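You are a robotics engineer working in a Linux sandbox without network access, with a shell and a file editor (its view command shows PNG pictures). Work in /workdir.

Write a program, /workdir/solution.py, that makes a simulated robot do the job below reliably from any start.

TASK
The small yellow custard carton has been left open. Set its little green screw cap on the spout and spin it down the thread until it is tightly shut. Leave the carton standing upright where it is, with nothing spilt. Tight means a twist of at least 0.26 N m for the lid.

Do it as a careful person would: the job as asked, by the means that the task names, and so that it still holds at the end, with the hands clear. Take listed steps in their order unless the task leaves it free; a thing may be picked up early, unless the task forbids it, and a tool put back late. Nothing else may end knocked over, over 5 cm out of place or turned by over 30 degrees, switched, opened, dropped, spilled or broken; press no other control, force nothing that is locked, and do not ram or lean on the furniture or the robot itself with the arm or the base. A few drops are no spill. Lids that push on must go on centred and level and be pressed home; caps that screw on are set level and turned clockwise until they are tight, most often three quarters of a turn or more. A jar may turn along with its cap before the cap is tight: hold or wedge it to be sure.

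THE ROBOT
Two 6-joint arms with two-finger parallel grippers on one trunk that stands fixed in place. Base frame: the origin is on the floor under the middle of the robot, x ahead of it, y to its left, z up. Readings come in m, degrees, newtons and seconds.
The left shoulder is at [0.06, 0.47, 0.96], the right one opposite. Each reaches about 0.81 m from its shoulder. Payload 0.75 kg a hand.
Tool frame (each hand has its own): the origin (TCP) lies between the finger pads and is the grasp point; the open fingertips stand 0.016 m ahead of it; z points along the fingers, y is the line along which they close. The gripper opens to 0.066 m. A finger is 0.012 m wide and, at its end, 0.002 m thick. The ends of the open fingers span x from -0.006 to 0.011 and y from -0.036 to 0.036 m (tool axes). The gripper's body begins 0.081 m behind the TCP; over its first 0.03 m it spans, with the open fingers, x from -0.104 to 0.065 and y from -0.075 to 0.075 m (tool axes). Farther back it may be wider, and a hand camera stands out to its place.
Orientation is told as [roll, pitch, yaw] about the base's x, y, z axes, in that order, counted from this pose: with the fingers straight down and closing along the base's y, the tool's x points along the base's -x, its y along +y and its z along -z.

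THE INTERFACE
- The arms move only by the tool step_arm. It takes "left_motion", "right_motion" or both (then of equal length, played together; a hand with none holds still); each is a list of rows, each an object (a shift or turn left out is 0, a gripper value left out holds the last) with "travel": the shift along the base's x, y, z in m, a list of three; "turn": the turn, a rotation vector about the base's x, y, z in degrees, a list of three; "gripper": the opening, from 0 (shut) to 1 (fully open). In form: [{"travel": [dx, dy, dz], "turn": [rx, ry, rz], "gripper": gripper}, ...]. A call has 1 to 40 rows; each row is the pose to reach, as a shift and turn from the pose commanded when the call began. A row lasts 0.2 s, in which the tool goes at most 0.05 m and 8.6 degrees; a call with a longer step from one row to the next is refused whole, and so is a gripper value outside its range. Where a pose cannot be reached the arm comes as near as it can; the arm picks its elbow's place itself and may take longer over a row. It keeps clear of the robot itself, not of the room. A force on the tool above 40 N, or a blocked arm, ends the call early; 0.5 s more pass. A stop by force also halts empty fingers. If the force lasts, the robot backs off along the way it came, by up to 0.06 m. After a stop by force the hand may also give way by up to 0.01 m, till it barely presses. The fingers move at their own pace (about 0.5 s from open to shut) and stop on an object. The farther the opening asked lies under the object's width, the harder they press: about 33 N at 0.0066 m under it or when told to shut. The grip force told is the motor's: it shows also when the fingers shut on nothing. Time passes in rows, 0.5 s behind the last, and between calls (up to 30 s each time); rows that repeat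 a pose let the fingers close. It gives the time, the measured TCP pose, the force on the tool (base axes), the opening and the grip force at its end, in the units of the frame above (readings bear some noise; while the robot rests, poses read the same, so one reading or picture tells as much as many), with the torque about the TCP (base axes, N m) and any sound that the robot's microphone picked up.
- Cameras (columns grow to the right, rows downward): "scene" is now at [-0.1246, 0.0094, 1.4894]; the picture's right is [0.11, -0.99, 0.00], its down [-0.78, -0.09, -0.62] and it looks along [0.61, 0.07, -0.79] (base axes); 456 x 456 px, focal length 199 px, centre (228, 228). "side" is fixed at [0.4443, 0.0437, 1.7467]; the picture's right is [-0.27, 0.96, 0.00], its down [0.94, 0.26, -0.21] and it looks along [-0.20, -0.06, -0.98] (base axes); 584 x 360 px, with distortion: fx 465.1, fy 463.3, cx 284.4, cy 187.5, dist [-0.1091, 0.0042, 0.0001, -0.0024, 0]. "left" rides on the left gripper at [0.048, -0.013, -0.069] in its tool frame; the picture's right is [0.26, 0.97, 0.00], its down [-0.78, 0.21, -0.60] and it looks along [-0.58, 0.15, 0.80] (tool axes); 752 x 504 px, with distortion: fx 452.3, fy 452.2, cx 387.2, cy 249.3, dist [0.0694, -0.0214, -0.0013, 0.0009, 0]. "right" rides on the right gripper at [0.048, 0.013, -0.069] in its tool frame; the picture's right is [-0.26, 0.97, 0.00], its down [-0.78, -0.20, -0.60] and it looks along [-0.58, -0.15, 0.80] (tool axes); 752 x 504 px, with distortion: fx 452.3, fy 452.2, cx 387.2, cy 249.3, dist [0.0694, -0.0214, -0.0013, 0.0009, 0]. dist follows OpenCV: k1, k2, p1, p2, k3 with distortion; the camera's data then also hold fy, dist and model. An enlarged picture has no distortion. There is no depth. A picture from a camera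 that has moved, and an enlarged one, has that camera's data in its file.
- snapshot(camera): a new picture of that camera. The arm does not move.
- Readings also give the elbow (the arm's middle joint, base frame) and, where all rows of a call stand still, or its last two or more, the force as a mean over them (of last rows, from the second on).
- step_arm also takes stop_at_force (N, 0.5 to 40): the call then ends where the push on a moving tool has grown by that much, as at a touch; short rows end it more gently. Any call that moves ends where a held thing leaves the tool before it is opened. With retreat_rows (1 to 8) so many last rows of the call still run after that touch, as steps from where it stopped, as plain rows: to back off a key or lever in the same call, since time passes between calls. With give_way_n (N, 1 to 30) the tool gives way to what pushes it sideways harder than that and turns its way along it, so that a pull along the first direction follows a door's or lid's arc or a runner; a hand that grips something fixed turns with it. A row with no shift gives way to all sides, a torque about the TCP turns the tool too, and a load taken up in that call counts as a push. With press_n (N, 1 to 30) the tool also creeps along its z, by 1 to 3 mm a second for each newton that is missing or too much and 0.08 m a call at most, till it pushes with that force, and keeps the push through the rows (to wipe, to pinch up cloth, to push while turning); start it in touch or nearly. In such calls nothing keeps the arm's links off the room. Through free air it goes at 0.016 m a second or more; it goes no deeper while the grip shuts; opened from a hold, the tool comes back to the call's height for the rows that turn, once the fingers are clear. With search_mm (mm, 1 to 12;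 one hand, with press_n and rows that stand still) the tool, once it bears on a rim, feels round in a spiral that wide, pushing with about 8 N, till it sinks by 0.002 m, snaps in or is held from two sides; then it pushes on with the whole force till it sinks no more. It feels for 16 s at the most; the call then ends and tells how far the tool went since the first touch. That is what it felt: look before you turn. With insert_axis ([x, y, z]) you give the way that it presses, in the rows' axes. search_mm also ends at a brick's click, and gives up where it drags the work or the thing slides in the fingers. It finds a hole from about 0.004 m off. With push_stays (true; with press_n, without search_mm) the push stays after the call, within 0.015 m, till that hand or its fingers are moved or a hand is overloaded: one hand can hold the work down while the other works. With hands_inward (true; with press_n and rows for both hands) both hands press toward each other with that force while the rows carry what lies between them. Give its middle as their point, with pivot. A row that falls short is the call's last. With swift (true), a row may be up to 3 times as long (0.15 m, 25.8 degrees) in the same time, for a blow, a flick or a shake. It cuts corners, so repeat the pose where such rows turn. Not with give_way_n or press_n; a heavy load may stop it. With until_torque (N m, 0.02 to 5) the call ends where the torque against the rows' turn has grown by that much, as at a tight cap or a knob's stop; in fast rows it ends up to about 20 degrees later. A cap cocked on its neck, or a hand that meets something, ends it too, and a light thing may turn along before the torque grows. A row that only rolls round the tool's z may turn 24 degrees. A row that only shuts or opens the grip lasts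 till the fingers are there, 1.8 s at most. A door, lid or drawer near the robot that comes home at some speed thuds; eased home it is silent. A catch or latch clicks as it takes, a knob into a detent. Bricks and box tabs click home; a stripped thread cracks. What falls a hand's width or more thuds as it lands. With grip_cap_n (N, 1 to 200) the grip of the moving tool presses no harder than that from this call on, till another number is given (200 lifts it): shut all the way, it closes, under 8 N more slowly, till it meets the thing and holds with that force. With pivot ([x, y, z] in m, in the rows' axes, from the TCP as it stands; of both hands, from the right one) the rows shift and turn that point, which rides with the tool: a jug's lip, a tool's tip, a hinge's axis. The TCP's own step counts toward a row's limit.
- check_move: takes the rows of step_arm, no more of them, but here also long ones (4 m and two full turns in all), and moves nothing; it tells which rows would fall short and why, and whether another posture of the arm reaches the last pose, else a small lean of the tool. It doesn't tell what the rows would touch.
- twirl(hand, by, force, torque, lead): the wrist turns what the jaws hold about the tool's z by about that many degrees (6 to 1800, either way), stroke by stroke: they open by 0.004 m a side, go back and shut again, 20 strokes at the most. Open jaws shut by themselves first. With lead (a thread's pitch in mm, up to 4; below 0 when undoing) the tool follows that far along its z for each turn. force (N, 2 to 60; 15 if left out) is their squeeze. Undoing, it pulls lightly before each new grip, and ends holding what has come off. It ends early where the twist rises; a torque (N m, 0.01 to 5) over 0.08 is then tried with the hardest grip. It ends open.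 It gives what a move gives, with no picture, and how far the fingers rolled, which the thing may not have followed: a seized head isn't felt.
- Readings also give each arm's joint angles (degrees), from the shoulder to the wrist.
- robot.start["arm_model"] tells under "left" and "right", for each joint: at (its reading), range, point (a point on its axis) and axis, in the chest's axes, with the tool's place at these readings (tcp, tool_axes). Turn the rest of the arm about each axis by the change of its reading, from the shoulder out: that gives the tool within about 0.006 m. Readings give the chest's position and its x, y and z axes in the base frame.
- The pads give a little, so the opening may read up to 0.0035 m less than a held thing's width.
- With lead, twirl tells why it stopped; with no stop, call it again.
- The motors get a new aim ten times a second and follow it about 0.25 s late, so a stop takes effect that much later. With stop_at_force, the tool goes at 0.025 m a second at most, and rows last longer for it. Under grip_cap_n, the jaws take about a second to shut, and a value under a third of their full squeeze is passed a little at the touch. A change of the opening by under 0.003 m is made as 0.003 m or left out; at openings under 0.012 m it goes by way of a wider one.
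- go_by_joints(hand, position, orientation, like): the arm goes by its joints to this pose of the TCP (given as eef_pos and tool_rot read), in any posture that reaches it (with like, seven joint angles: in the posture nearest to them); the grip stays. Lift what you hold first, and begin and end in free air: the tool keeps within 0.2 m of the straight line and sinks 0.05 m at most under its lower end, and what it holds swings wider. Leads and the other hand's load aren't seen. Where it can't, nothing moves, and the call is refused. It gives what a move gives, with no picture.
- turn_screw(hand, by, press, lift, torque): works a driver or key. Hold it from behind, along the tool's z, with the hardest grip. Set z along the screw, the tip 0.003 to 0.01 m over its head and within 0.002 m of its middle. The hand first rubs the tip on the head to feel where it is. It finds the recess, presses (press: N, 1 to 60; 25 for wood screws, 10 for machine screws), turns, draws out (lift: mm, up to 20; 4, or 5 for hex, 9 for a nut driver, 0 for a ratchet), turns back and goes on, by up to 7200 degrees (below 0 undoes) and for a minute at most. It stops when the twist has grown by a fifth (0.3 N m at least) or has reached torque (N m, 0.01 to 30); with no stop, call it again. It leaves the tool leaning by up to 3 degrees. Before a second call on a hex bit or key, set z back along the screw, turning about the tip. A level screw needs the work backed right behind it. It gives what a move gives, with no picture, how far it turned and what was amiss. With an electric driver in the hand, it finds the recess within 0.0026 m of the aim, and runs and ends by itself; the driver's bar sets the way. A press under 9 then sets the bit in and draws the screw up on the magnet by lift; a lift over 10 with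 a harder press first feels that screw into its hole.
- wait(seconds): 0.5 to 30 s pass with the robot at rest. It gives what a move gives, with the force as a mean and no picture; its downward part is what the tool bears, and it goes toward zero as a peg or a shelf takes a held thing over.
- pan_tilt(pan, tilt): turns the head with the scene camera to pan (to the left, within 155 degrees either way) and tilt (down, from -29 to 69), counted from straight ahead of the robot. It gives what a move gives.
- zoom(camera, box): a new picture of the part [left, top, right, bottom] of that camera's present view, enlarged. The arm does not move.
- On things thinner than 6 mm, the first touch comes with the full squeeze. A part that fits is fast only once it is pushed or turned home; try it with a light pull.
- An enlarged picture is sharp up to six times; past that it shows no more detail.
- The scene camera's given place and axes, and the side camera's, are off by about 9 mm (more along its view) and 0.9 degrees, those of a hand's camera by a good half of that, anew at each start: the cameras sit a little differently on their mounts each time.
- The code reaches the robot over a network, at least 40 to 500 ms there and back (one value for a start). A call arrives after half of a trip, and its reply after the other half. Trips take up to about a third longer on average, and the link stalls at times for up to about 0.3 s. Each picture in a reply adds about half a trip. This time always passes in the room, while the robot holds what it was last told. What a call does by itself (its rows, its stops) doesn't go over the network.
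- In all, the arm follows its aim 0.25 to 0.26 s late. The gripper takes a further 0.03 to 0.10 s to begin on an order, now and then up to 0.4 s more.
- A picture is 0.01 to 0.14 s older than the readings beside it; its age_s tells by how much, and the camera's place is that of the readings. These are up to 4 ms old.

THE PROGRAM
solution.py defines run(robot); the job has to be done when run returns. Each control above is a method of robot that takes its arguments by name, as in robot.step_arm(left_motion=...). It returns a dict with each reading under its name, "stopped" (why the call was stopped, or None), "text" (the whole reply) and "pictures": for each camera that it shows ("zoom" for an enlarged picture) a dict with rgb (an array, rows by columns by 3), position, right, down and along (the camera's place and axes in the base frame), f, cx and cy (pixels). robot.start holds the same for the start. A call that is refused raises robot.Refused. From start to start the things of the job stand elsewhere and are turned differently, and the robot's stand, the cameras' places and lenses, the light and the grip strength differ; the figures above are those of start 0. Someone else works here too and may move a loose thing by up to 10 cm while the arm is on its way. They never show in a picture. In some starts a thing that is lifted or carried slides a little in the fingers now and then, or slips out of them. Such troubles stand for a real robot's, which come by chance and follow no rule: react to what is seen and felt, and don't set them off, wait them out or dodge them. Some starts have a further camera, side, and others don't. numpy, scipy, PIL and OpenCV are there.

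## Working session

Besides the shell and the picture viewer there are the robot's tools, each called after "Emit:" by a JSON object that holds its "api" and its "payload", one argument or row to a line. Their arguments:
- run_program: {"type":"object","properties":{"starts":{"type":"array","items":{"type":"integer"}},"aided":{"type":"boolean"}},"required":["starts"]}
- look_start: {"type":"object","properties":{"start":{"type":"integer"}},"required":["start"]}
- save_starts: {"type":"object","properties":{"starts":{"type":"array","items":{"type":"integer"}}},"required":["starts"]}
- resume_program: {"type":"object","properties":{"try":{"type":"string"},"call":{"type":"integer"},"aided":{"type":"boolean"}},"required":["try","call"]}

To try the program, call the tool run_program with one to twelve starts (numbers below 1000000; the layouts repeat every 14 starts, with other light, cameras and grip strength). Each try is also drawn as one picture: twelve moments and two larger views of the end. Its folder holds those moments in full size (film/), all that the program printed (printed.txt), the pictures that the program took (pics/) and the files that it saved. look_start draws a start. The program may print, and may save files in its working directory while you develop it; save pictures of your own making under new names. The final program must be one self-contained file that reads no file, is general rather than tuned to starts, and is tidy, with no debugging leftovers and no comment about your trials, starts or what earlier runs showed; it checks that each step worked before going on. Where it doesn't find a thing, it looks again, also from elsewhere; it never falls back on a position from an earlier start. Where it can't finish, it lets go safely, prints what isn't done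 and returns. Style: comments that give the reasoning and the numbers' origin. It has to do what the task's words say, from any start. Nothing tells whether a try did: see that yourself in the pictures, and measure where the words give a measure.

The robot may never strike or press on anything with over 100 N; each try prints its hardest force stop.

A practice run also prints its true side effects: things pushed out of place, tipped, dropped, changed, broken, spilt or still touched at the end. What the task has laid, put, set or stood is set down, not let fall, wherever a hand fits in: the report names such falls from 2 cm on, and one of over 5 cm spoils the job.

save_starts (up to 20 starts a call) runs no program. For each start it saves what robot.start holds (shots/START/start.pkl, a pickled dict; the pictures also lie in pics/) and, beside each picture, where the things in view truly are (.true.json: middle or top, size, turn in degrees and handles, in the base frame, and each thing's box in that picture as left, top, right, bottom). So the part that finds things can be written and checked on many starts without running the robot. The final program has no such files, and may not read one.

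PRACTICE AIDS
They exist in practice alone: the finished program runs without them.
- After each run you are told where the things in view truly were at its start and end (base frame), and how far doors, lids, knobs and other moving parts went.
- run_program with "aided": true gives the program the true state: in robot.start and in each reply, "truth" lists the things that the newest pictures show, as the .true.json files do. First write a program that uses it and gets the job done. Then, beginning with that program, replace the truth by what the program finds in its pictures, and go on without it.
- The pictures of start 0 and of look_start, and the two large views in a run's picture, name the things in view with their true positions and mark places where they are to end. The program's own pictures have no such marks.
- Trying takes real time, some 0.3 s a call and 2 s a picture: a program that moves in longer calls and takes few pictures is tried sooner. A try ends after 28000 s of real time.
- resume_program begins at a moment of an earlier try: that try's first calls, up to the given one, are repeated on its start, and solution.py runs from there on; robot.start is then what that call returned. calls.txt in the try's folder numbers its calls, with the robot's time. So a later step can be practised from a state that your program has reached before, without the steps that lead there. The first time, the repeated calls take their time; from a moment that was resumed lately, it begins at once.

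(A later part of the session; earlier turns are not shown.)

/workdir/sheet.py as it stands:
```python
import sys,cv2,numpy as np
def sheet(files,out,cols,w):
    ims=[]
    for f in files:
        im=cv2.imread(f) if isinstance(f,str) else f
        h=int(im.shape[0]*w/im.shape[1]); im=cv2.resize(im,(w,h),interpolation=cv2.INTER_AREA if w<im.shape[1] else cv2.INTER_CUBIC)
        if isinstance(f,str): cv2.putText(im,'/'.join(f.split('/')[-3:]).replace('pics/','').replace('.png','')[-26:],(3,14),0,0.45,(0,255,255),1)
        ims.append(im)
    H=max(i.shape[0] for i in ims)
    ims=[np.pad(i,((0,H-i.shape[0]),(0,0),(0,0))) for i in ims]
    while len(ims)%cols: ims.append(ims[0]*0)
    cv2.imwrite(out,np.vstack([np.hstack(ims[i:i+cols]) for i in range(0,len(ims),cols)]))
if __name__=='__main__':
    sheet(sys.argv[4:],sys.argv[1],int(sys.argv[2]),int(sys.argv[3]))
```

Emit:
{"api": "run_program", "payload": {
  "starts": [310000,310029,310058,310087,310116,310145,310174,310203,310232,310261,310290,310319]
}}

```text
start 310000: the program ran to its end; ended at 281 s after 187 calls; force stops 0; side effects: none; picture: runs/038_start310000/film.png
truly, at the start (base frame, m): custard carton middle [0.405, 0.054, 0.956], turned -16.0 degrees; lid middle [0.41, -0.05, 0.895], turned 90.0 degrees; mug middle [0.61, 0.231, 1.294], turned -129.0 degrees; mug middle [0.609, 0.063, 1.294], turned -122.0 degrees; mug middle [0.613, 0.395, 1.294], turned -120.0 degrees; apple middle [0.66, 0.1, 0.92], turned 90.0 degrees; soup bowl middle [0.664, -0.107, 1.281], turned -89.0 degrees
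truly, at the end (base frame, m): custard carton middle [0.405, 0.054, 0.956], turned -12.0 degrees; fruit bowl middle [0.55, 0.5, 0.932], turned 90.0 degrees; mug middle [0.613, 0.395, 1.294], turned -120.0 degrees; lid middle [0.405, 0.054, 1.021], turned -179.0 degrees; mug middle [0.61, 0.231, 1.294], turned -129.0 degrees; soup bowl middle [0.668, -0.308, 1.281], turned -90.0 degrees; dresser top drawer middle [0.482, -0.292, 0.739], slid to 0.0 (shut 0.0, open 0.3)
truly, parts that move: dresser top drawer slides from 0 (shut) to 300 (open) mm: 0 at the start, 0 to 0 on the way, 0 at the end; dresser third drawer slides from 0 (shut) to 300 (open) mm: 0 at the start, 0 to 0 on the way, 0 at the end
The cap sits 4.7 mm deep on the spout.
The cap is 5.1 mm deep and takes a twist of 0.00 N m.
The cap is 5.8 mm deep and takes a twist of 0.00 N m.
The cap is 6.4 mm deep and takes a twist of 0.00 N m.
The cap is 6.9 mm deep and takes a twist of 0.00 N m.
The cap is 7.4 mm deep and takes a twist of 0.46 N m.
The cap is 7.5 mm deep and takes a twist of 0.21 N m.
The cap is 7.5 mm deep and takes a twist of 0.52 N m.
The carton is tightly shut.

start 310029: the program ran to its end; ended at 280 s after 196 calls; force stops 0; side effects: none; picture: runs/038_start310029/film.png
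truly, at the start (base frame, m): custard carton middle [0.528, 0.161, 0.956], turned 40.0 degrees; lid middle [0.41, -0.1, 0.895], turned 90.0 degrees; mug middle [0.61, 0.181, 1.294], turned -129.0 degrees; mug middle [0.609, 0.013, 1.294], turned -122.0 degrees; mug middle [0.613, 0.345, 1.294], turned -120.0 degrees; fruit bowl middle [0.55, 0.45, 0.932], turned 90.0 degrees; soup bowl middle [0.664, -0.157, 1.281], turned -89.0 degrees; apple middle [0.66, -0.05, 0.92], turned 140.0 degrees; apple middle [0.66, 0.05, 0.92], turned 90.0 degrees; apple middle [0.66, -0.15, 0.923], turned -170.0 degrees
truly, at the end (base frame, m): custard carton middle [0.529, 0.162, 0.956], turned 44.0 degrees; fruit bowl middle [0.55, 0.45, 0.932], turned 90.0 degrees; mug middle [0.613, 0.345, 1.294], turned -120.0 degrees; lid middle [0.529, 0.162, 1.021], turned -116.0 degrees; soup bowl middle [0.668, -0.358, 1.281], turned -90.0 degrees; mug middle [0.61, 0.181, 1.294], turned -129.0 degrees; dresser top drawer middle [0.482, -0.342, 0.739], slid to 0.0 (shut 0.0, open 0.3); cake plate middle [0.681, 0.572, 1.26], turned -81.0 degrees; cake plate middle [0.681, 0.572, 1.269], turned -58.0 degrees; cake plate middle [0.681, 0.572, 1.279], turned -35.0 degrees; cake plate middle [0.681, 0.572, 1.288], turned -12.0 degrees; apple middle [0.66, -0.25, 0.92], turned -120.0 degrees; cake plate middle [0.681, 0.572, 1.297], turned 11.0 degrees
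truly, parts that move: dresser top drawer slides from 0 (shut) to 300 (open) mm: 0 at the start, 0 to 0 on the way, 0 at the end; dresser third drawer slides from 0 (shut) to 300 (open) mm: 0 at the start, 0 to 0 on the way, 0 at the end
The cap sits 4.6 mm deep on the spout.
The cap is 5.0 mm deep and takes a twist of 0.06 N m.
The cap is 5.6 mm deep and takes a twist of 0.02 N m.
The cap is 6.0 mm deep and takes a twist of 0.04 N m.
The cap is 6.6 mm deep and takes a twist of 0.00 N m.
The cap is 7.1 mm deep and takes a twist of 0.11 N m.
The cap is 7.5 mm deep and takes a twist of 0.44 N m.
The cap is 7.5 mm deep and takes a twist of 0.53 N m.
The cap is 7.5 mm deep and takes a twist of 0.47 N m.
The carton is tightly shut.

start 310058: the program ran to its end; ended at 332 s after 203 calls; force stops 0; side effects: none; picture: runs/038_start310058/film.png
truly, at the start (base frame, m): custard carton middle [0.43, 0.09, 0.956], turned -17.0 degrees; lid middle [0.41, -0.05, 0.895], turned 90.0 degrees; mug middle [0.609, 0.063, 1.294], turned -122.0 degrees; mug middle [0.61, 0.231, 1.294], turned -129.0 degrees; soup bowl middle [0.664, -0.107, 1.281], turned -89.0 degrees; apple middle [0.66, -0.1, 0.923], turned -170.0 degrees
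truly, at the end (base frame, m): custard carton middle [0.432, 0.094, 0.956], turned -14.0 degrees; fruit bowl middle [0.55, 0.5, 0.932], turned 90.0 degrees; mug middle [0.613, 0.395, 1.294], turned -120.0 degrees; lid middle [0.432, 0.094, 1.021], turned 162.0 degrees; mug middle [0.61, 0.231, 1.294], turned -129.0 degrees; soup bowl middle [0.668, -0.308, 1.281], turned -90.0 degrees; dresser top drawer middle [0.482, -0.292, 0.739], slid to 0.0 (shut 0.0, open 0.3)
truly, parts that move: dresser top drawer slides from 0 (shut) to 300 (open) mm: 0 at the start, 0 to 0 on the way, 0 at the end; dresser third drawer slides from 0 (shut) to 300 (open) mm: 0 at the start, 0 to 0 on the way, 0 at the end
The cap sits 4.7 mm deep on the spout.
The cap is 7.6 mm deep and takes a twist of 0.52 N m.
The cap is 7.5 mm deep and takes a twist of 0.51 N m.
The carton is tightly shut.

start 310087: the program ran to its end; ended at 346 s after 250 calls; force stops 0; side effects: none; picture: runs/038_start310087/film.png
truly, at the start (base frame, m): custard carton middle [0.527, -0.032, 0.956], turned 173.0 degrees; lid middle [0.46, -0.05, 0.895], turned 90.0 degrees; mug middle [0.659, 0.063, 1.294], turned -122.0 degrees; mug middle [0.66, 0.231, 1.294], turned -129.0 degrees
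truly, at the end (base frame, m): custard carton middle [0.531, -0.039, 0.956], turned 172.0 degrees; fruit bowl middle [0.6, 0.5, 0.932], turned 90.0 degrees; mug middle [0.663, 0.395, 1.294], turned -120.0 degrees; mug middle [0.66, 0.231, 1.294], turned -129.0 degrees
truly, parts that move: dresser top drawer slides from 0 (shut) to 300 (open) mm: 0 at the start, 0 to 0 on the way, 0 at the end; dresser third drawer slides from 0 (shut) to 300 (open) mm: 0 at the start, 0 to 0 on the way, 0 at the end
The cap sits 4.6 mm deep on the spout.
The cap is 6.4 mm deep and takes a twist of 0.00 N m.
The cap is 6.6 mm deep and takes a twist of 0.00 N m.
The cap is 7.1 mm deep and takes a twist of 0.11 N m.
The cap is 7.3 mm deep and takes a twist of 0.23 N m.
The cap is 7.5 mm deep and takes a twist of 0.59 N m.
The cap is 7.6 mm deep and takes a twist of 0.72 N m.
The cap is 7.5 mm deep and takes a twist of 0.65 N m.
The carton is tightly shut.

start 310116: the program ran to its end; ended at 209 s after 148 calls; force stops 0; side effects: none; picture: runs/038_start310116/film.png
truly, at the start (base frame, m): custard carton middle [0.439, 0.1, 0.956], turned 89.0 degrees; lid middle [0.41, -0.05, 0.895], turned 90.0 degrees; mug middle [0.61, 0.231, 1.294], turned -129.0 degrees; mug middle [0.609, 0.063, 1.294], turned -122.0 degrees; soup bowl middle [0.664, -0.107, 1.281], turned -89.0 degrees; apple middle [0.66, 0.1, 0.92], turned 90.0 degrees; mug middle [0.613, 0.395, 1.294], turned -120.0 degrees; apple middle [0.66, -0.1, 0.923], turned -170.0 degrees; apple middle [0.66, 0.0, 0.92], turned 140.0 degrees; apple middle [0.66, -0.2, 0.92], turned -120.0 degrees
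truly, at the end (base frame, m): custard carton middle [0.436, 0.1, 0.956], turned 88.0 degrees; fruit bowl middle [0.55, 0.5, 0.932], turned 90.0 degrees; mug middle [0.613, 0.395, 1.294], turned -120.0 degrees; lid middle [0.436, 0.1, 1.021], turned 152.0 degrees; mug middle [0.61, 0.231, 1.294], turned -129.0 degrees; soup bowl middle [0.668, -0.308, 1.281], turned -90.0 degrees; dresser top drawer middle [0.482, -0.292, 0.739], slid to 0.0 (shut 0.0, open 0.3)
truly, parts that move: dresser top drawer slides from 0 (shut) to 300 (open) mm: 0 at the start, 0 to 0 on the way, 0 at the end; dresser third drawer slides from 0 (shut) to 300 (open) mm: 0 at the start, 0 to 0 on the way, 0 at the end
The cap sits 4.6 mm deep on the spout.
The cap is 5.6 mm deep and takes a twist of 0.00 N m.
The cap is 6.4 mm deep and takes a twist of 0.02 N m.
The cap is 7.1 mm deep and takes a twist of 0.02 N m.
The cap is 7.6 mm deep and takes a twist of 0.44 N m.
The cap is 7.7 mm deep and takes a twist of 0.54 N m.
The carton is tightly shut.

start 310145: the program ran to its end; ended at 290 s after 182 calls; force stops 0; side effects: none; picture: runs/038_start310145/film.png
truly, at the start (base frame, m): custard carton middle [0.453, 0.124, 0.956], turned -63.0 degrees; lid middle [0.41, -0.1, 0.895], turned 90.0 degrees; mug middle [0.61, 0.181, 1.294], turned -129.0 degrees; mug middle [0.609, 0.013, 1.294], turned -122.0 degrees; mug middle [0.613, 0.345, 1.294], turned -120.0 degrees; fruit bowl middle [0.55, 0.45, 0.932], turned 90.0 degrees; soup bowl middle [0.664, -0.157, 1.281], turned -89.0 degrees; apple middle [0.66, 0.05, 0.92], turned 90.0 degrees; apple middle [0.66, -0.05, 0.92], turned 140.0 degrees; apple middle [0.66, -0.15, 0.923], turned -170.0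 degrees
truly, at the end (base frame, m): custard carton middle [0.446, 0.123, 0.956], turned -63.0 degrees; fruit bowl middle [0.55, 0.45, 0.932], turned 90.0 degrees; lid middle [0.446, 0.123, 1.021], turned -162.0 degrees; mug middle [0.613, 0.345, 1.294], turned -120.0 degrees; soup bowl middle [0.668, -0.358, 1.281], turned -90.0 degrees; mug middle [0.61, 0.181, 1.294], turned -129.0 degrees; dresser top drawer middle [0.482, -0.342, 0.739], slid to 0.0 (shut 0.0, open 0.3); cake plate middle [0.681, 0.572, 1.26], turned -81.0 degrees; cake plate middle [0.681, 0.572, 1.269], turned -58.0 degrees; cake plate middle [0.681, 0.572, 1.279], turned -35.0 degrees; cake plate middle [0.681, 0.572, 1.288], turned -12.0 degrees; cake plate middle [0.681, 0.572, 1.297], turned 11.0 degrees; apple middle [0.66, -0.25, 0.92], turned -120.0 degrees
truly, parts that move: dresser top drawer slides from 0 (shut) to 300 (open) mm: 0 at the start, 0 to 0 on the way, 0 at the end; dresser third drawer slides from 0 (shut) to 300 (open) mm: 0 at the start, 0 to 0 on the way, 0 at the end
The cap sits 4.6 mm deep on the spout.
The cap is 6.2 mm deep and takes a twist of 0.00 N m.
The cap is 6.9 mm deep and takes a twist of 0.02 N m.
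The cap is 7.5 mm deep and takes a twist of 0.37 N m.
The cap is 7.6 mm deep and takes a twist of 0.42 N m.
The carton is tightly shut.

start 310174: the program ran to its end; ended at 215 s after 140 calls; force stops 0; side effects: none; picture: runs/038_start310174/film.png
truly, at the start (base frame, m): custard carton middle [0.473, 0.087, 0.956], turned -82.0 degrees; lid middle [0.41, -0.05, 0.895], turned 90.0 degrees; mug middle [0.61, 0.231, 1.294], turned -129.0 degrees; mug middle [0.609, 0.063, 1.294], turned -122.0 degrees; apple middle [0.66, 0.1, 0.92], turned 90.0 degrees; soup bowl middle [0.664, -0.107, 1.281], turned -89.0 degrees; mug middle [0.613, 0.395, 1.294], turned -120.0 degrees; apple middle [0.66, -0.1, 0.923], turned -170.0 degrees; apple middle [0.66, 0.0, 0.92], turned 140.0 degrees
truly, at the end (base frame, m): custard carton middle [0.47, 0.088, 0.956], turned -83.0 degrees; fruit bowl middle [0.55, 0.5, 0.932], turned 90.0 degrees; mug middle [0.613, 0.395, 1.294], turned -120.0 degrees; lid middle [0.47, 0.088, 1.021], turned 171.0 degrees; mug middle [0.61, 0.231, 1.294], turned -129.0 degrees; soup bowl middle [0.668, -0.308, 1.281], turned -90.0 degrees; dresser top drawer middle [0.482, -0.292, 0.739], slid to 0.0 (shut 0.0, open 0.3)
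truly, parts that move: dresser top drawer slides from 0 (shut) to 300 (open) mm: 0 at the start, 0 to 0 on the way, 0 at the end; dresser third drawer slides from 0 (shut) to 300 (open) mm: 0 at the start, 0 to 0 on the way, 0 at the end
The cap sits 4.7 mm deep on the spout.
The cap is 5.6 mm deep and takes a twist of 0.00 N m.
The cap is 6.4 mm deep and takes a twist of 0.00 N m.
The cap is 7.0 mm deep and takes a twist of 0.04 N m.
The cap is 7.6 mm deep and takes a twist of 0.44 N m.
The cap is 7.6 mm deep and takes a twist of 0.45 N m.
The carton is tightly shut.

start 310203: the program ran to its end; ended at 271 s after 177 calls; force stops 0; side effects: none; picture: runs/038_start310203/film.png
truly, at the start (base frame, m): custard carton middle [0.437, 0.167, 0.956], turned 127.0 degrees; lid middle [0.41, -0.1, 0.895], turned 90.0 degrees; mug middle [0.61, 0.181, 1.294], turned -129.0 degrees; mug middle [0.609, 0.013, 1.294], turned -122.0 degrees; mug middle [0.613, 0.345, 1.294], turned -120.0 degrees; soup bowl middle [0.664, -0.157, 1.281], turned -89.0 degrees; fruit bowl middle [0.55, 0.45, 0.932], turned 90.0 degrees; apple middle [0.66, 0.05, 0.92], turned 90.0 degrees; apple middle [0.66, -0.05, 0.92], turned 140.0 degrees; apple middle [0.66, -0.15, 0.923], turned -170.0 degrees
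truly, at the end (base frame, m): custard carton middle [0.428, 0.166, 0.956], turned 126.0 degrees; lid middle [0.428, 0.166, 1.021], turned -156.0 degrees; fruit bowl middle [0.55, 0.45, 0.932], turned 90.0 degrees; mug middle [0.613, 0.345, 1.294], turned -120.0 degrees; soup bowl middle [0.668, -0.358, 1.281], turned -90.0 degrees; mug middle [0.61, 0.181, 1.294], turned -129.0 degrees; dresser top drawer middle [0.482, -0.342, 0.739], slid to 0.0 (shut 0.0, open 0.3); cake plate middle [0.681, 0.572, 1.26], turned -81.0 degrees; cake plate middle [0.681, 0.572, 1.269], turned -58.0 degrees; cake plate middle [0.681, 0.572, 1.279], turned -35.0 degrees; cake plate middle [0.681, 0.572, 1.288], turned -12.0 degrees; apple middle [0.66, -0.25, 0.92], turned -120.0 degrees; cake plate middle [0.681, 0.572, 1.297], turned 11.0 degrees
truly, parts that move: dresser top drawer slides from 0 (shut) to 300 (open) mm: 0 at the start, 0 to 0 on the way, 0 at the end; dresser third drawer slides from 0 (shut) to 300 (open) mm: 0 at the start, 0 to 0 on the way, 0 at the end
The cap sits 4.6 mm deep on the spout.
The cap is 7.5 mm deep and takes a twist of 0.44 N m.
The cap is 7.6 mm deep and takes a twist of 0.64 N m.
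The carton is tightly shut.

start 310232: the program ran to its end; ended at 252 s after 175 calls; force stops 0; side effects: none; picture: runs/038_start310232/film.png
truly, at the start (base frame, m): custard carton middle [0.485, 0.07, 0.956], turned -48.0 degrees; lid middle [0.41, -0.05, 0.895], turned 90.0 degrees; fruit bowl middle [0.55, 0.5, 0.932], turned 90.0 degrees; mug middle [0.609, 0.063, 1.294], turned -122.0 degrees; soup bowl middle [0.665, -0.107, 1.281], turned -89.0 degrees; apple middle [0.66, -0.1, 0.923], turned -170.0 degrees
truly, at the end (base frame, m): custard carton middle [0.472, 0.073, 0.956], turned -46.0 degrees; fruit bowl middle [0.55, 0.5, 0.932], turned 90.0 degrees; mug middle [0.613, 0.395, 1.294], turned -120.0 degrees; mug middle [0.61, 0.232, 1.294], turned -129.0 degrees; lid middle [0.472, 0.073, 1.021], turned -165.0 degrees; soup bowl middle [0.668, -0.308, 1.281], turned -90.0 degrees; dresser top drawer middle [0.482, -0.292, 0.739], slid to 0.0 (shut 0.0, open 0.3)
truly, parts that move: dresser top drawer slides from 0 (shut) to 300 (open) mm: 0 at the start, 0 to 0 on the way, 0 at the end; dresser third drawer slides from 0 (shut) to 300 (open) mm: 0 at the start, 0 to 0 on the way, 0 at the end
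The cap sits 4.7 mm deep on the spout.
The cap is 6.6 mm deep and takes a twist of 0.08 N m.
The cap is 7.3 mm deep and takes a twist of 0.24 N m.
The cap is 7.5 mm deep and takes a twist of 0.40 N m.
The cap is 7.6 mm deep and takes a twist of 0.64 N m.
The carton is tightly shut.

start 310261: the program ran to its end; ended at 324 s after 219 calls; force stops 0; side effects: none; picture: runs/038_start310261/film.png
truly, at the start (base frame, m): custard carton middle [0.393, 0.188, 0.956], turned -1.0 degrees; mug middle [0.61, 0.281, 1.294], turned -129.0 degrees; lid middle [0.41, 0.0, 0.895], turned 90.0 degrees; mug middle [0.609, 0.113, 1.294], turned -122.0 degrees; mug middle [0.613, 0.445, 1.294], turned -120.0 degrees; apple middle [0.66, 0.15, 0.92], turned 90.0 degrees; fruit bowl middle [0.55, 0.55, 0.932], turned 90.0 degrees; soup bowl middle [0.668, -0.258, 1.281], turned -90.0 degrees; mug middle [0.731, 0.278, 1.294], turned -127.0 degrees
truly, at the end (base frame, m): custard carton middle [0.387, 0.187, 0.956], turned -3.0 degrees; lid middle [0.387, 0.187, 1.021], turned -175.0 degrees; fruit bowl middle [0.55, 0.55, 0.932], turned 90.0 degrees; mug middle [0.613, 0.445, 1.294], turned -120.0 degrees; mug middle [0.61, 0.281, 1.294], turned -129.0 degrees; soup bowl middle [0.668, -0.258, 1.281], turned -90.0 degrees
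truly, parts that move: dresser top drawer slides from 0 (shut) to 300 (open) mm: 0 at the start, 0 to 0 on the way, 0 at the end; dresser third drawer slides from 0 (shut) to 300 (open) mm: 0 at the start, 0 to 0 on the way, 0 at the end
The cap sits 4.6 mm deep on the spout.
The cap is 7.6 mm deep and takes a twist of 0.41 N m.
The cap is 7.6 mm deep and takes a twist of 0.44 N m.
The carton is tightly shut.

start 310290: the program ran to its end; ended at 362 s after 214 calls; force stops 0; side effects: none; picture: runs/038_start310290/film.png
truly, at the start (base frame, m): custard carton middle [0.426, 0.192, 0.956], turned -173.0 degrees; lid middle [0.41, -0.1, 0.895], turned 90.0 degrees; mug middle [0.61, 0.181, 1.294], turned -129.0 degrees; mug middle [0.609, 0.013, 1.294], turned -122.0 degrees; mug middle [0.613, 0.345, 1.294], turned -120.0 degrees; fruit bowl middle [0.55, 0.45, 0.932], turned 90.0 degrees; soup bowl middle [0.664, -0.157, 1.281], turned -89.0 degrees; apple middle [0.66, -0.05, 0.92], turned 140.0 degrees; apple middle [0.66, -0.15, 0.923], turned -170.0 degrees
truly, at the end (base frame, m): custard carton middle [0.423, 0.19, 0.956], turned -171.0 degrees; lid middle [0.423, 0.19, 1.021], turned -155.0 degrees; fruit bowl middle [0.55, 0.45, 0.932], turned 90.0 degrees; mug middle [0.613, 0.345, 1.294], turned -120.0 degrees; soup bowl middle [0.668, -0.358, 1.281], turned -90.0 degrees; mug middle [0.61, 0.181, 1.294], turned -129.0 degrees; dresser top drawer middle [0.482, -0.342, 0.739], slid to 0.0 (shut 0.0, open 0.3); cake plate middle [0.681, 0.572, 1.26], turned -81.0 degrees; cake plate middle [0.681, 0.572, 1.269], turned -58.0 degrees; cake plate middle [0.681, 0.572, 1.279], turned -35.0 degrees; cake plate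 middle [0.681, 0.572, 1.288], turned -12.0 degrees; cake plate middle [0.681, 0.572, 1.297], turned 11.0 degrees; apple middle [0.66, -0.25, 0.92], turned -120.0 degrees
truly, parts that move: dresser top drawer slides from 0 (shut) to 300 (open) mm: 0 at the start, 0 to 0 on the way, 0 at the end; dresser third drawer slides from 0 (shut) to 300 (open) mm: 0 at the start, 0 to 0 on the way, 0 at the end
The cap sits 4.6 mm deep on the spout.
The cap is 7.6 mm deep and takes a twist of 0.64 N m.
The cap is 7.6 mm deep and takes a twist of 0.62 N m.
The carton is tightly shut.

start 310319: the program ran to its end; ended at 307 s after 232 calls; force stops 0; side effects: none; picture: runs/038_start310319/film.png
truly, at the start (base frame, m): custard carton middle [0.544, 0.113, 0.956], turned -82.0 degrees; lid middle [0.41, 0.05, 0.895], turned 90.0 degrees; mug middle [0.609, 0.163, 1.294], turned -122.0 degrees; mug middle [0.61, 0.331, 1.294], turned -129.0 degrees; soup bowl middle [0.664, -0.007, 1.281], turned -89.0 degrees; apple middle [0.66, 0.2, 0.92], turned 90.0 degrees; apple middle [0.66, 0.0, 0.923], turned -170.0 degrees; apple middle [0.66, -0.1, 0.92], turned -120.0 degrees; apple middle [0.66, 0.1, 0.92], turned 140.0 degrees; soup bowl middle [0.668, -0.208, 1.281], turned -90.0 degrees
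truly, at the end (base frame, m): custard carton middle [0.546, 0.114, 0.956], turned -79.0 degrees; mug middle [0.61, 0.331, 1.294], turned -129.0 degrees; mug middle [0.613, 0.495, 1.294], turned -120.0 degrees; fruit bowl middle [0.55, 0.6, 0.932], turned 90.0 degrees; lid middle [0.546, 0.114, 1.021], turned -110.0 degrees; mug middle [0.609, 0.163, 1.294], turned -122.0 degrees
truly, parts that move: dresser top drawer slides from 0 (shut) to 300 (open) mm: 0 at the start, 0 to 0 on the way, 0 at the end; dresser third drawer slides from 0 (shut) to 300 (open) mm: 0 at the start, 0 to 0 on the way, 0 at the end
The cap sits 4.5 mm deep on the spout.
The cap is 6.0 mm deep and takes a twist of 0.05 N m.
The cap is 6.7 mm deep and takes a twist of 0.10 N m.
The cap is 7.4 mm deep and takes a twist of 0.28 N m.
The cap is 7.5 mm deep and takes a twist of 0.43 N m.
The cap is 7.5 mm deep and takes a twist of 0.56 N m.
The carton is tightly shut.
```

Emit:
{"api": "run_program", "payload": {
  "starts": [310348,310377]
}}

```text
start 310348: the program ran to its end; ended at 237 s after 171 calls; force stops 0; side effects: none; picture: runs/039_start310348/film.png
truly, at the start (base frame, m): custard carton middle [0.448, 0.122, 0.956], turned 57.0 degrees; lid middle [0.46, 0.0, 0.895], turned 90.0 degrees; mug middle [0.659, 0.113, 1.294], turned -122.0 degrees; mug middle [0.66, 0.281, 1.294], turned -129.0 degrees
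truly, at the end (base frame, m): custard carton middle [0.448, 0.124, 0.956], turned 53.0 degrees; lid middle [0.448, 0.124, 1.021], turned 151.0 degrees; fruit bowl middle [0.6, 0.55, 0.932], turned 90.0 degrees; mug middle [0.663, 0.445, 1.294], turned -120.0 degrees; mug middle [0.66, 0.281, 1.294], turned -129.0 degrees
truly, parts that move: dresser top drawer slides from 0 (shut) to 300 (open) mm: 0 at the start, 0 to 0 on the way, 0 at the end; dresser third drawer slides from 0 (shut) to 300 (open) mm: 0 at the start, 0 to 0 on the way, 0 at the end
The cap sits 4.7 mm deep on the spout.
The cap is 5.5 mm deep and takes a twist of 0.00 N m.
The cap is 6.4 mm deep and takes a twist of 0.00 N m.
The cap is 7.0 mm deep and takes a twist of 0.00 N m.
The cap is 7.5 mm deep and takes a twist of 0.52 N m.
The cap is 7.5 mm deep and takes a twist of 0.44 N m.
The carton is tightly shut.

start 310377: the program ran to its end; ended at 323 s after 224 calls; force stops 0; side effects: none; picture: runs/039_start310377/film.png
truly, at the start (base frame, m): custard carton middle [0.408, 0.185, 0.956], turned -4.0 degrees; mug middle [0.61, 0.281, 1.294], turned -129.0 degrees; mug middle [0.613, 0.445, 1.294], turned -120.0 degrees; mug middle [0.609, 0.113, 1.294], turned -122.0 degrees; lid middle [0.41, 0.0, 0.895], turned 90.0 degrees; fruit bowl middle [0.55, 0.55, 0.932], turned 90.0 degrees; soup bowl middle [0.668, -0.258, 1.281], turned -90.0 degrees
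truly, at the end (base frame, m): custard carton middle [0.408, 0.181, 0.956], turned -5.0 degrees; lid middle [0.408, 0.181, 1.021], turned -167.0 degrees; fruit bowl middle [0.55, 0.55, 0.932], turned 90.0 degrees; mug middle [0.613, 0.445, 1.294], turned -120.0 degrees; mug middle [0.61, 0.281, 1.294], turned -129.0 degrees; soup bowl middle [0.668, -0.258, 1.281], turned -90.0 degrees
truly, parts that move: dresser top drawer slides from 0 (shut) to 300 (open) mm: 0 at the start, 0 to 0 on the way, 0 at the end; dresser third drawer slides from 0 (shut) to 300 (open) mm: 0 at the start, 0 to 0 on the way, 0 at the end
The cap sits 4.7 mm deep on the spout.
The cap is 7.6 mm deep and takes a twist of 0.58 N m.
The cap is 7.6 mm deep and takes a twist of 0.54 N m.
The carton is tightly shut.
```

View /workdir/runs/038_start310087/film.png

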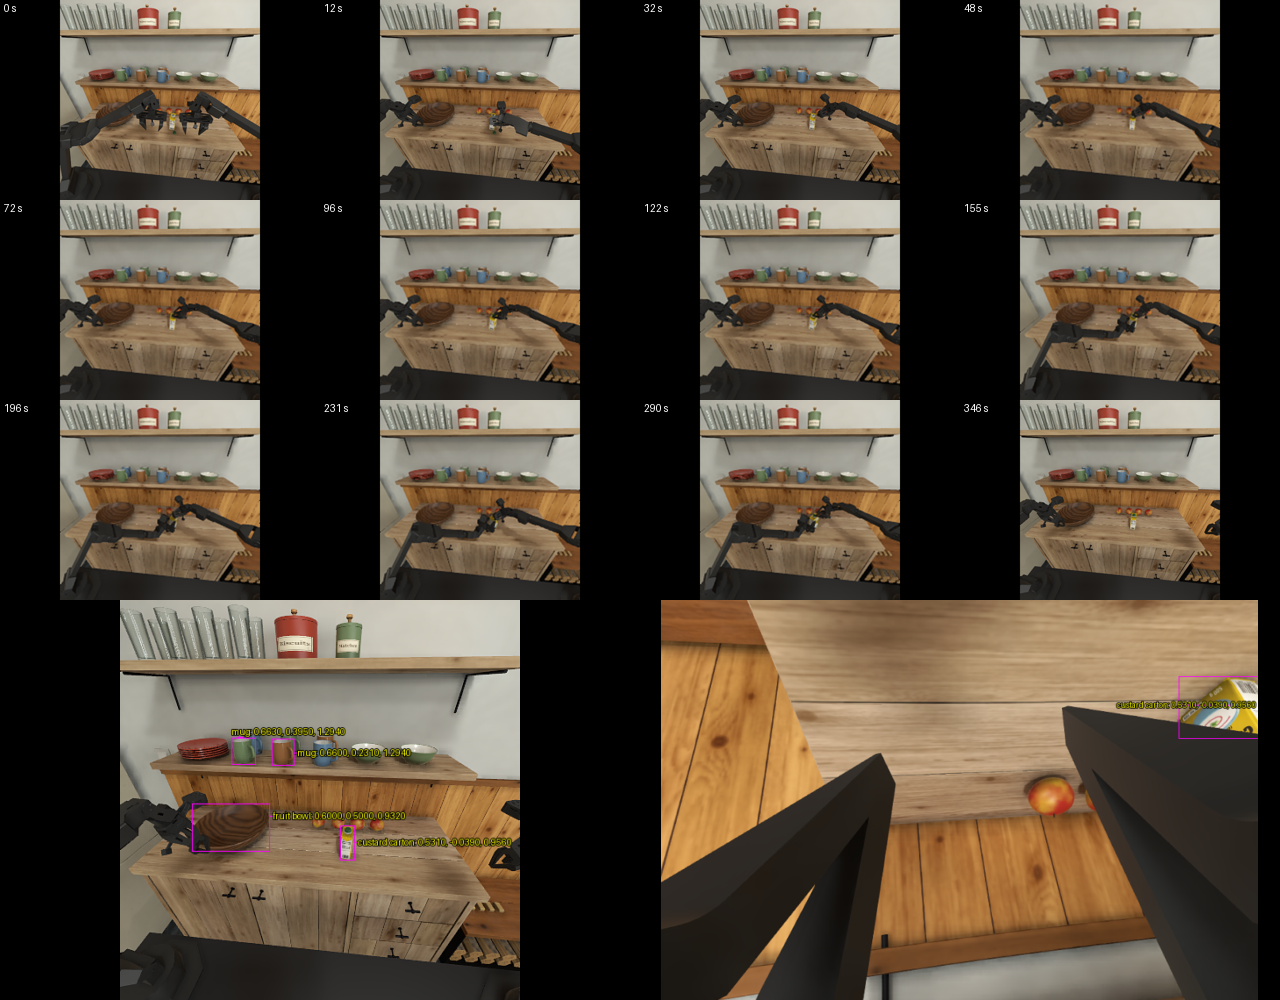

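```bash
cd /workdir && F=""; for d in runs/038_* runs/039_*; do F="$F $(ls $d/pics/*_zoom.png | tail -1)"; done; python3 sheet.py v/a.png 5 300 $F; for d in runs/038_* runs/039_*; do cmp -s $d/solution.py solution.py || echo differs $d; done; cat runs/03[89]_*/printed.txt | grep -c Trouble; for d in runs/038_* runs/039_*; do grep -o "twist of [0-9.]*" $d/printed.txt | awk '{print $3}' | sort -n | tail -1; done | sort -n | tr '\n' ' '
```

```text
0
0.42 0.44 0.45 0.52 0.52 0.52 0.53 0.54 0.56 0.58 0.64 0.64 0.64 0.72 
```

View /workdir/v/a.png

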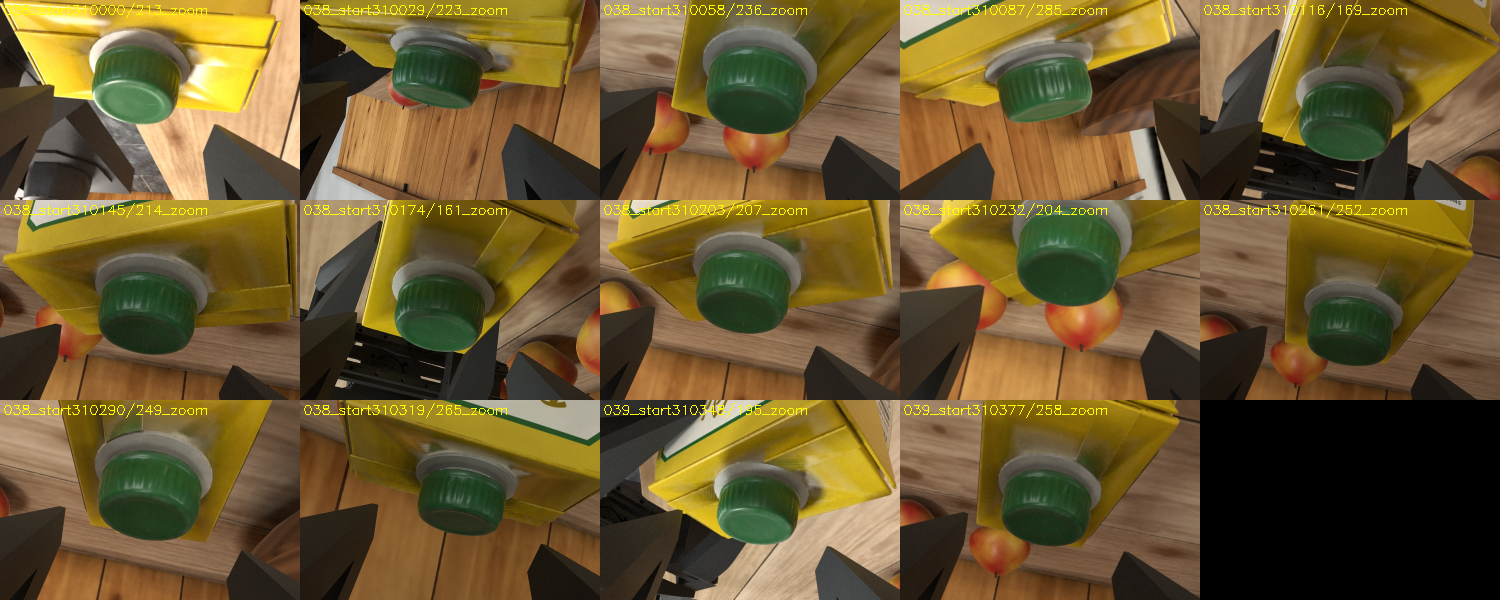

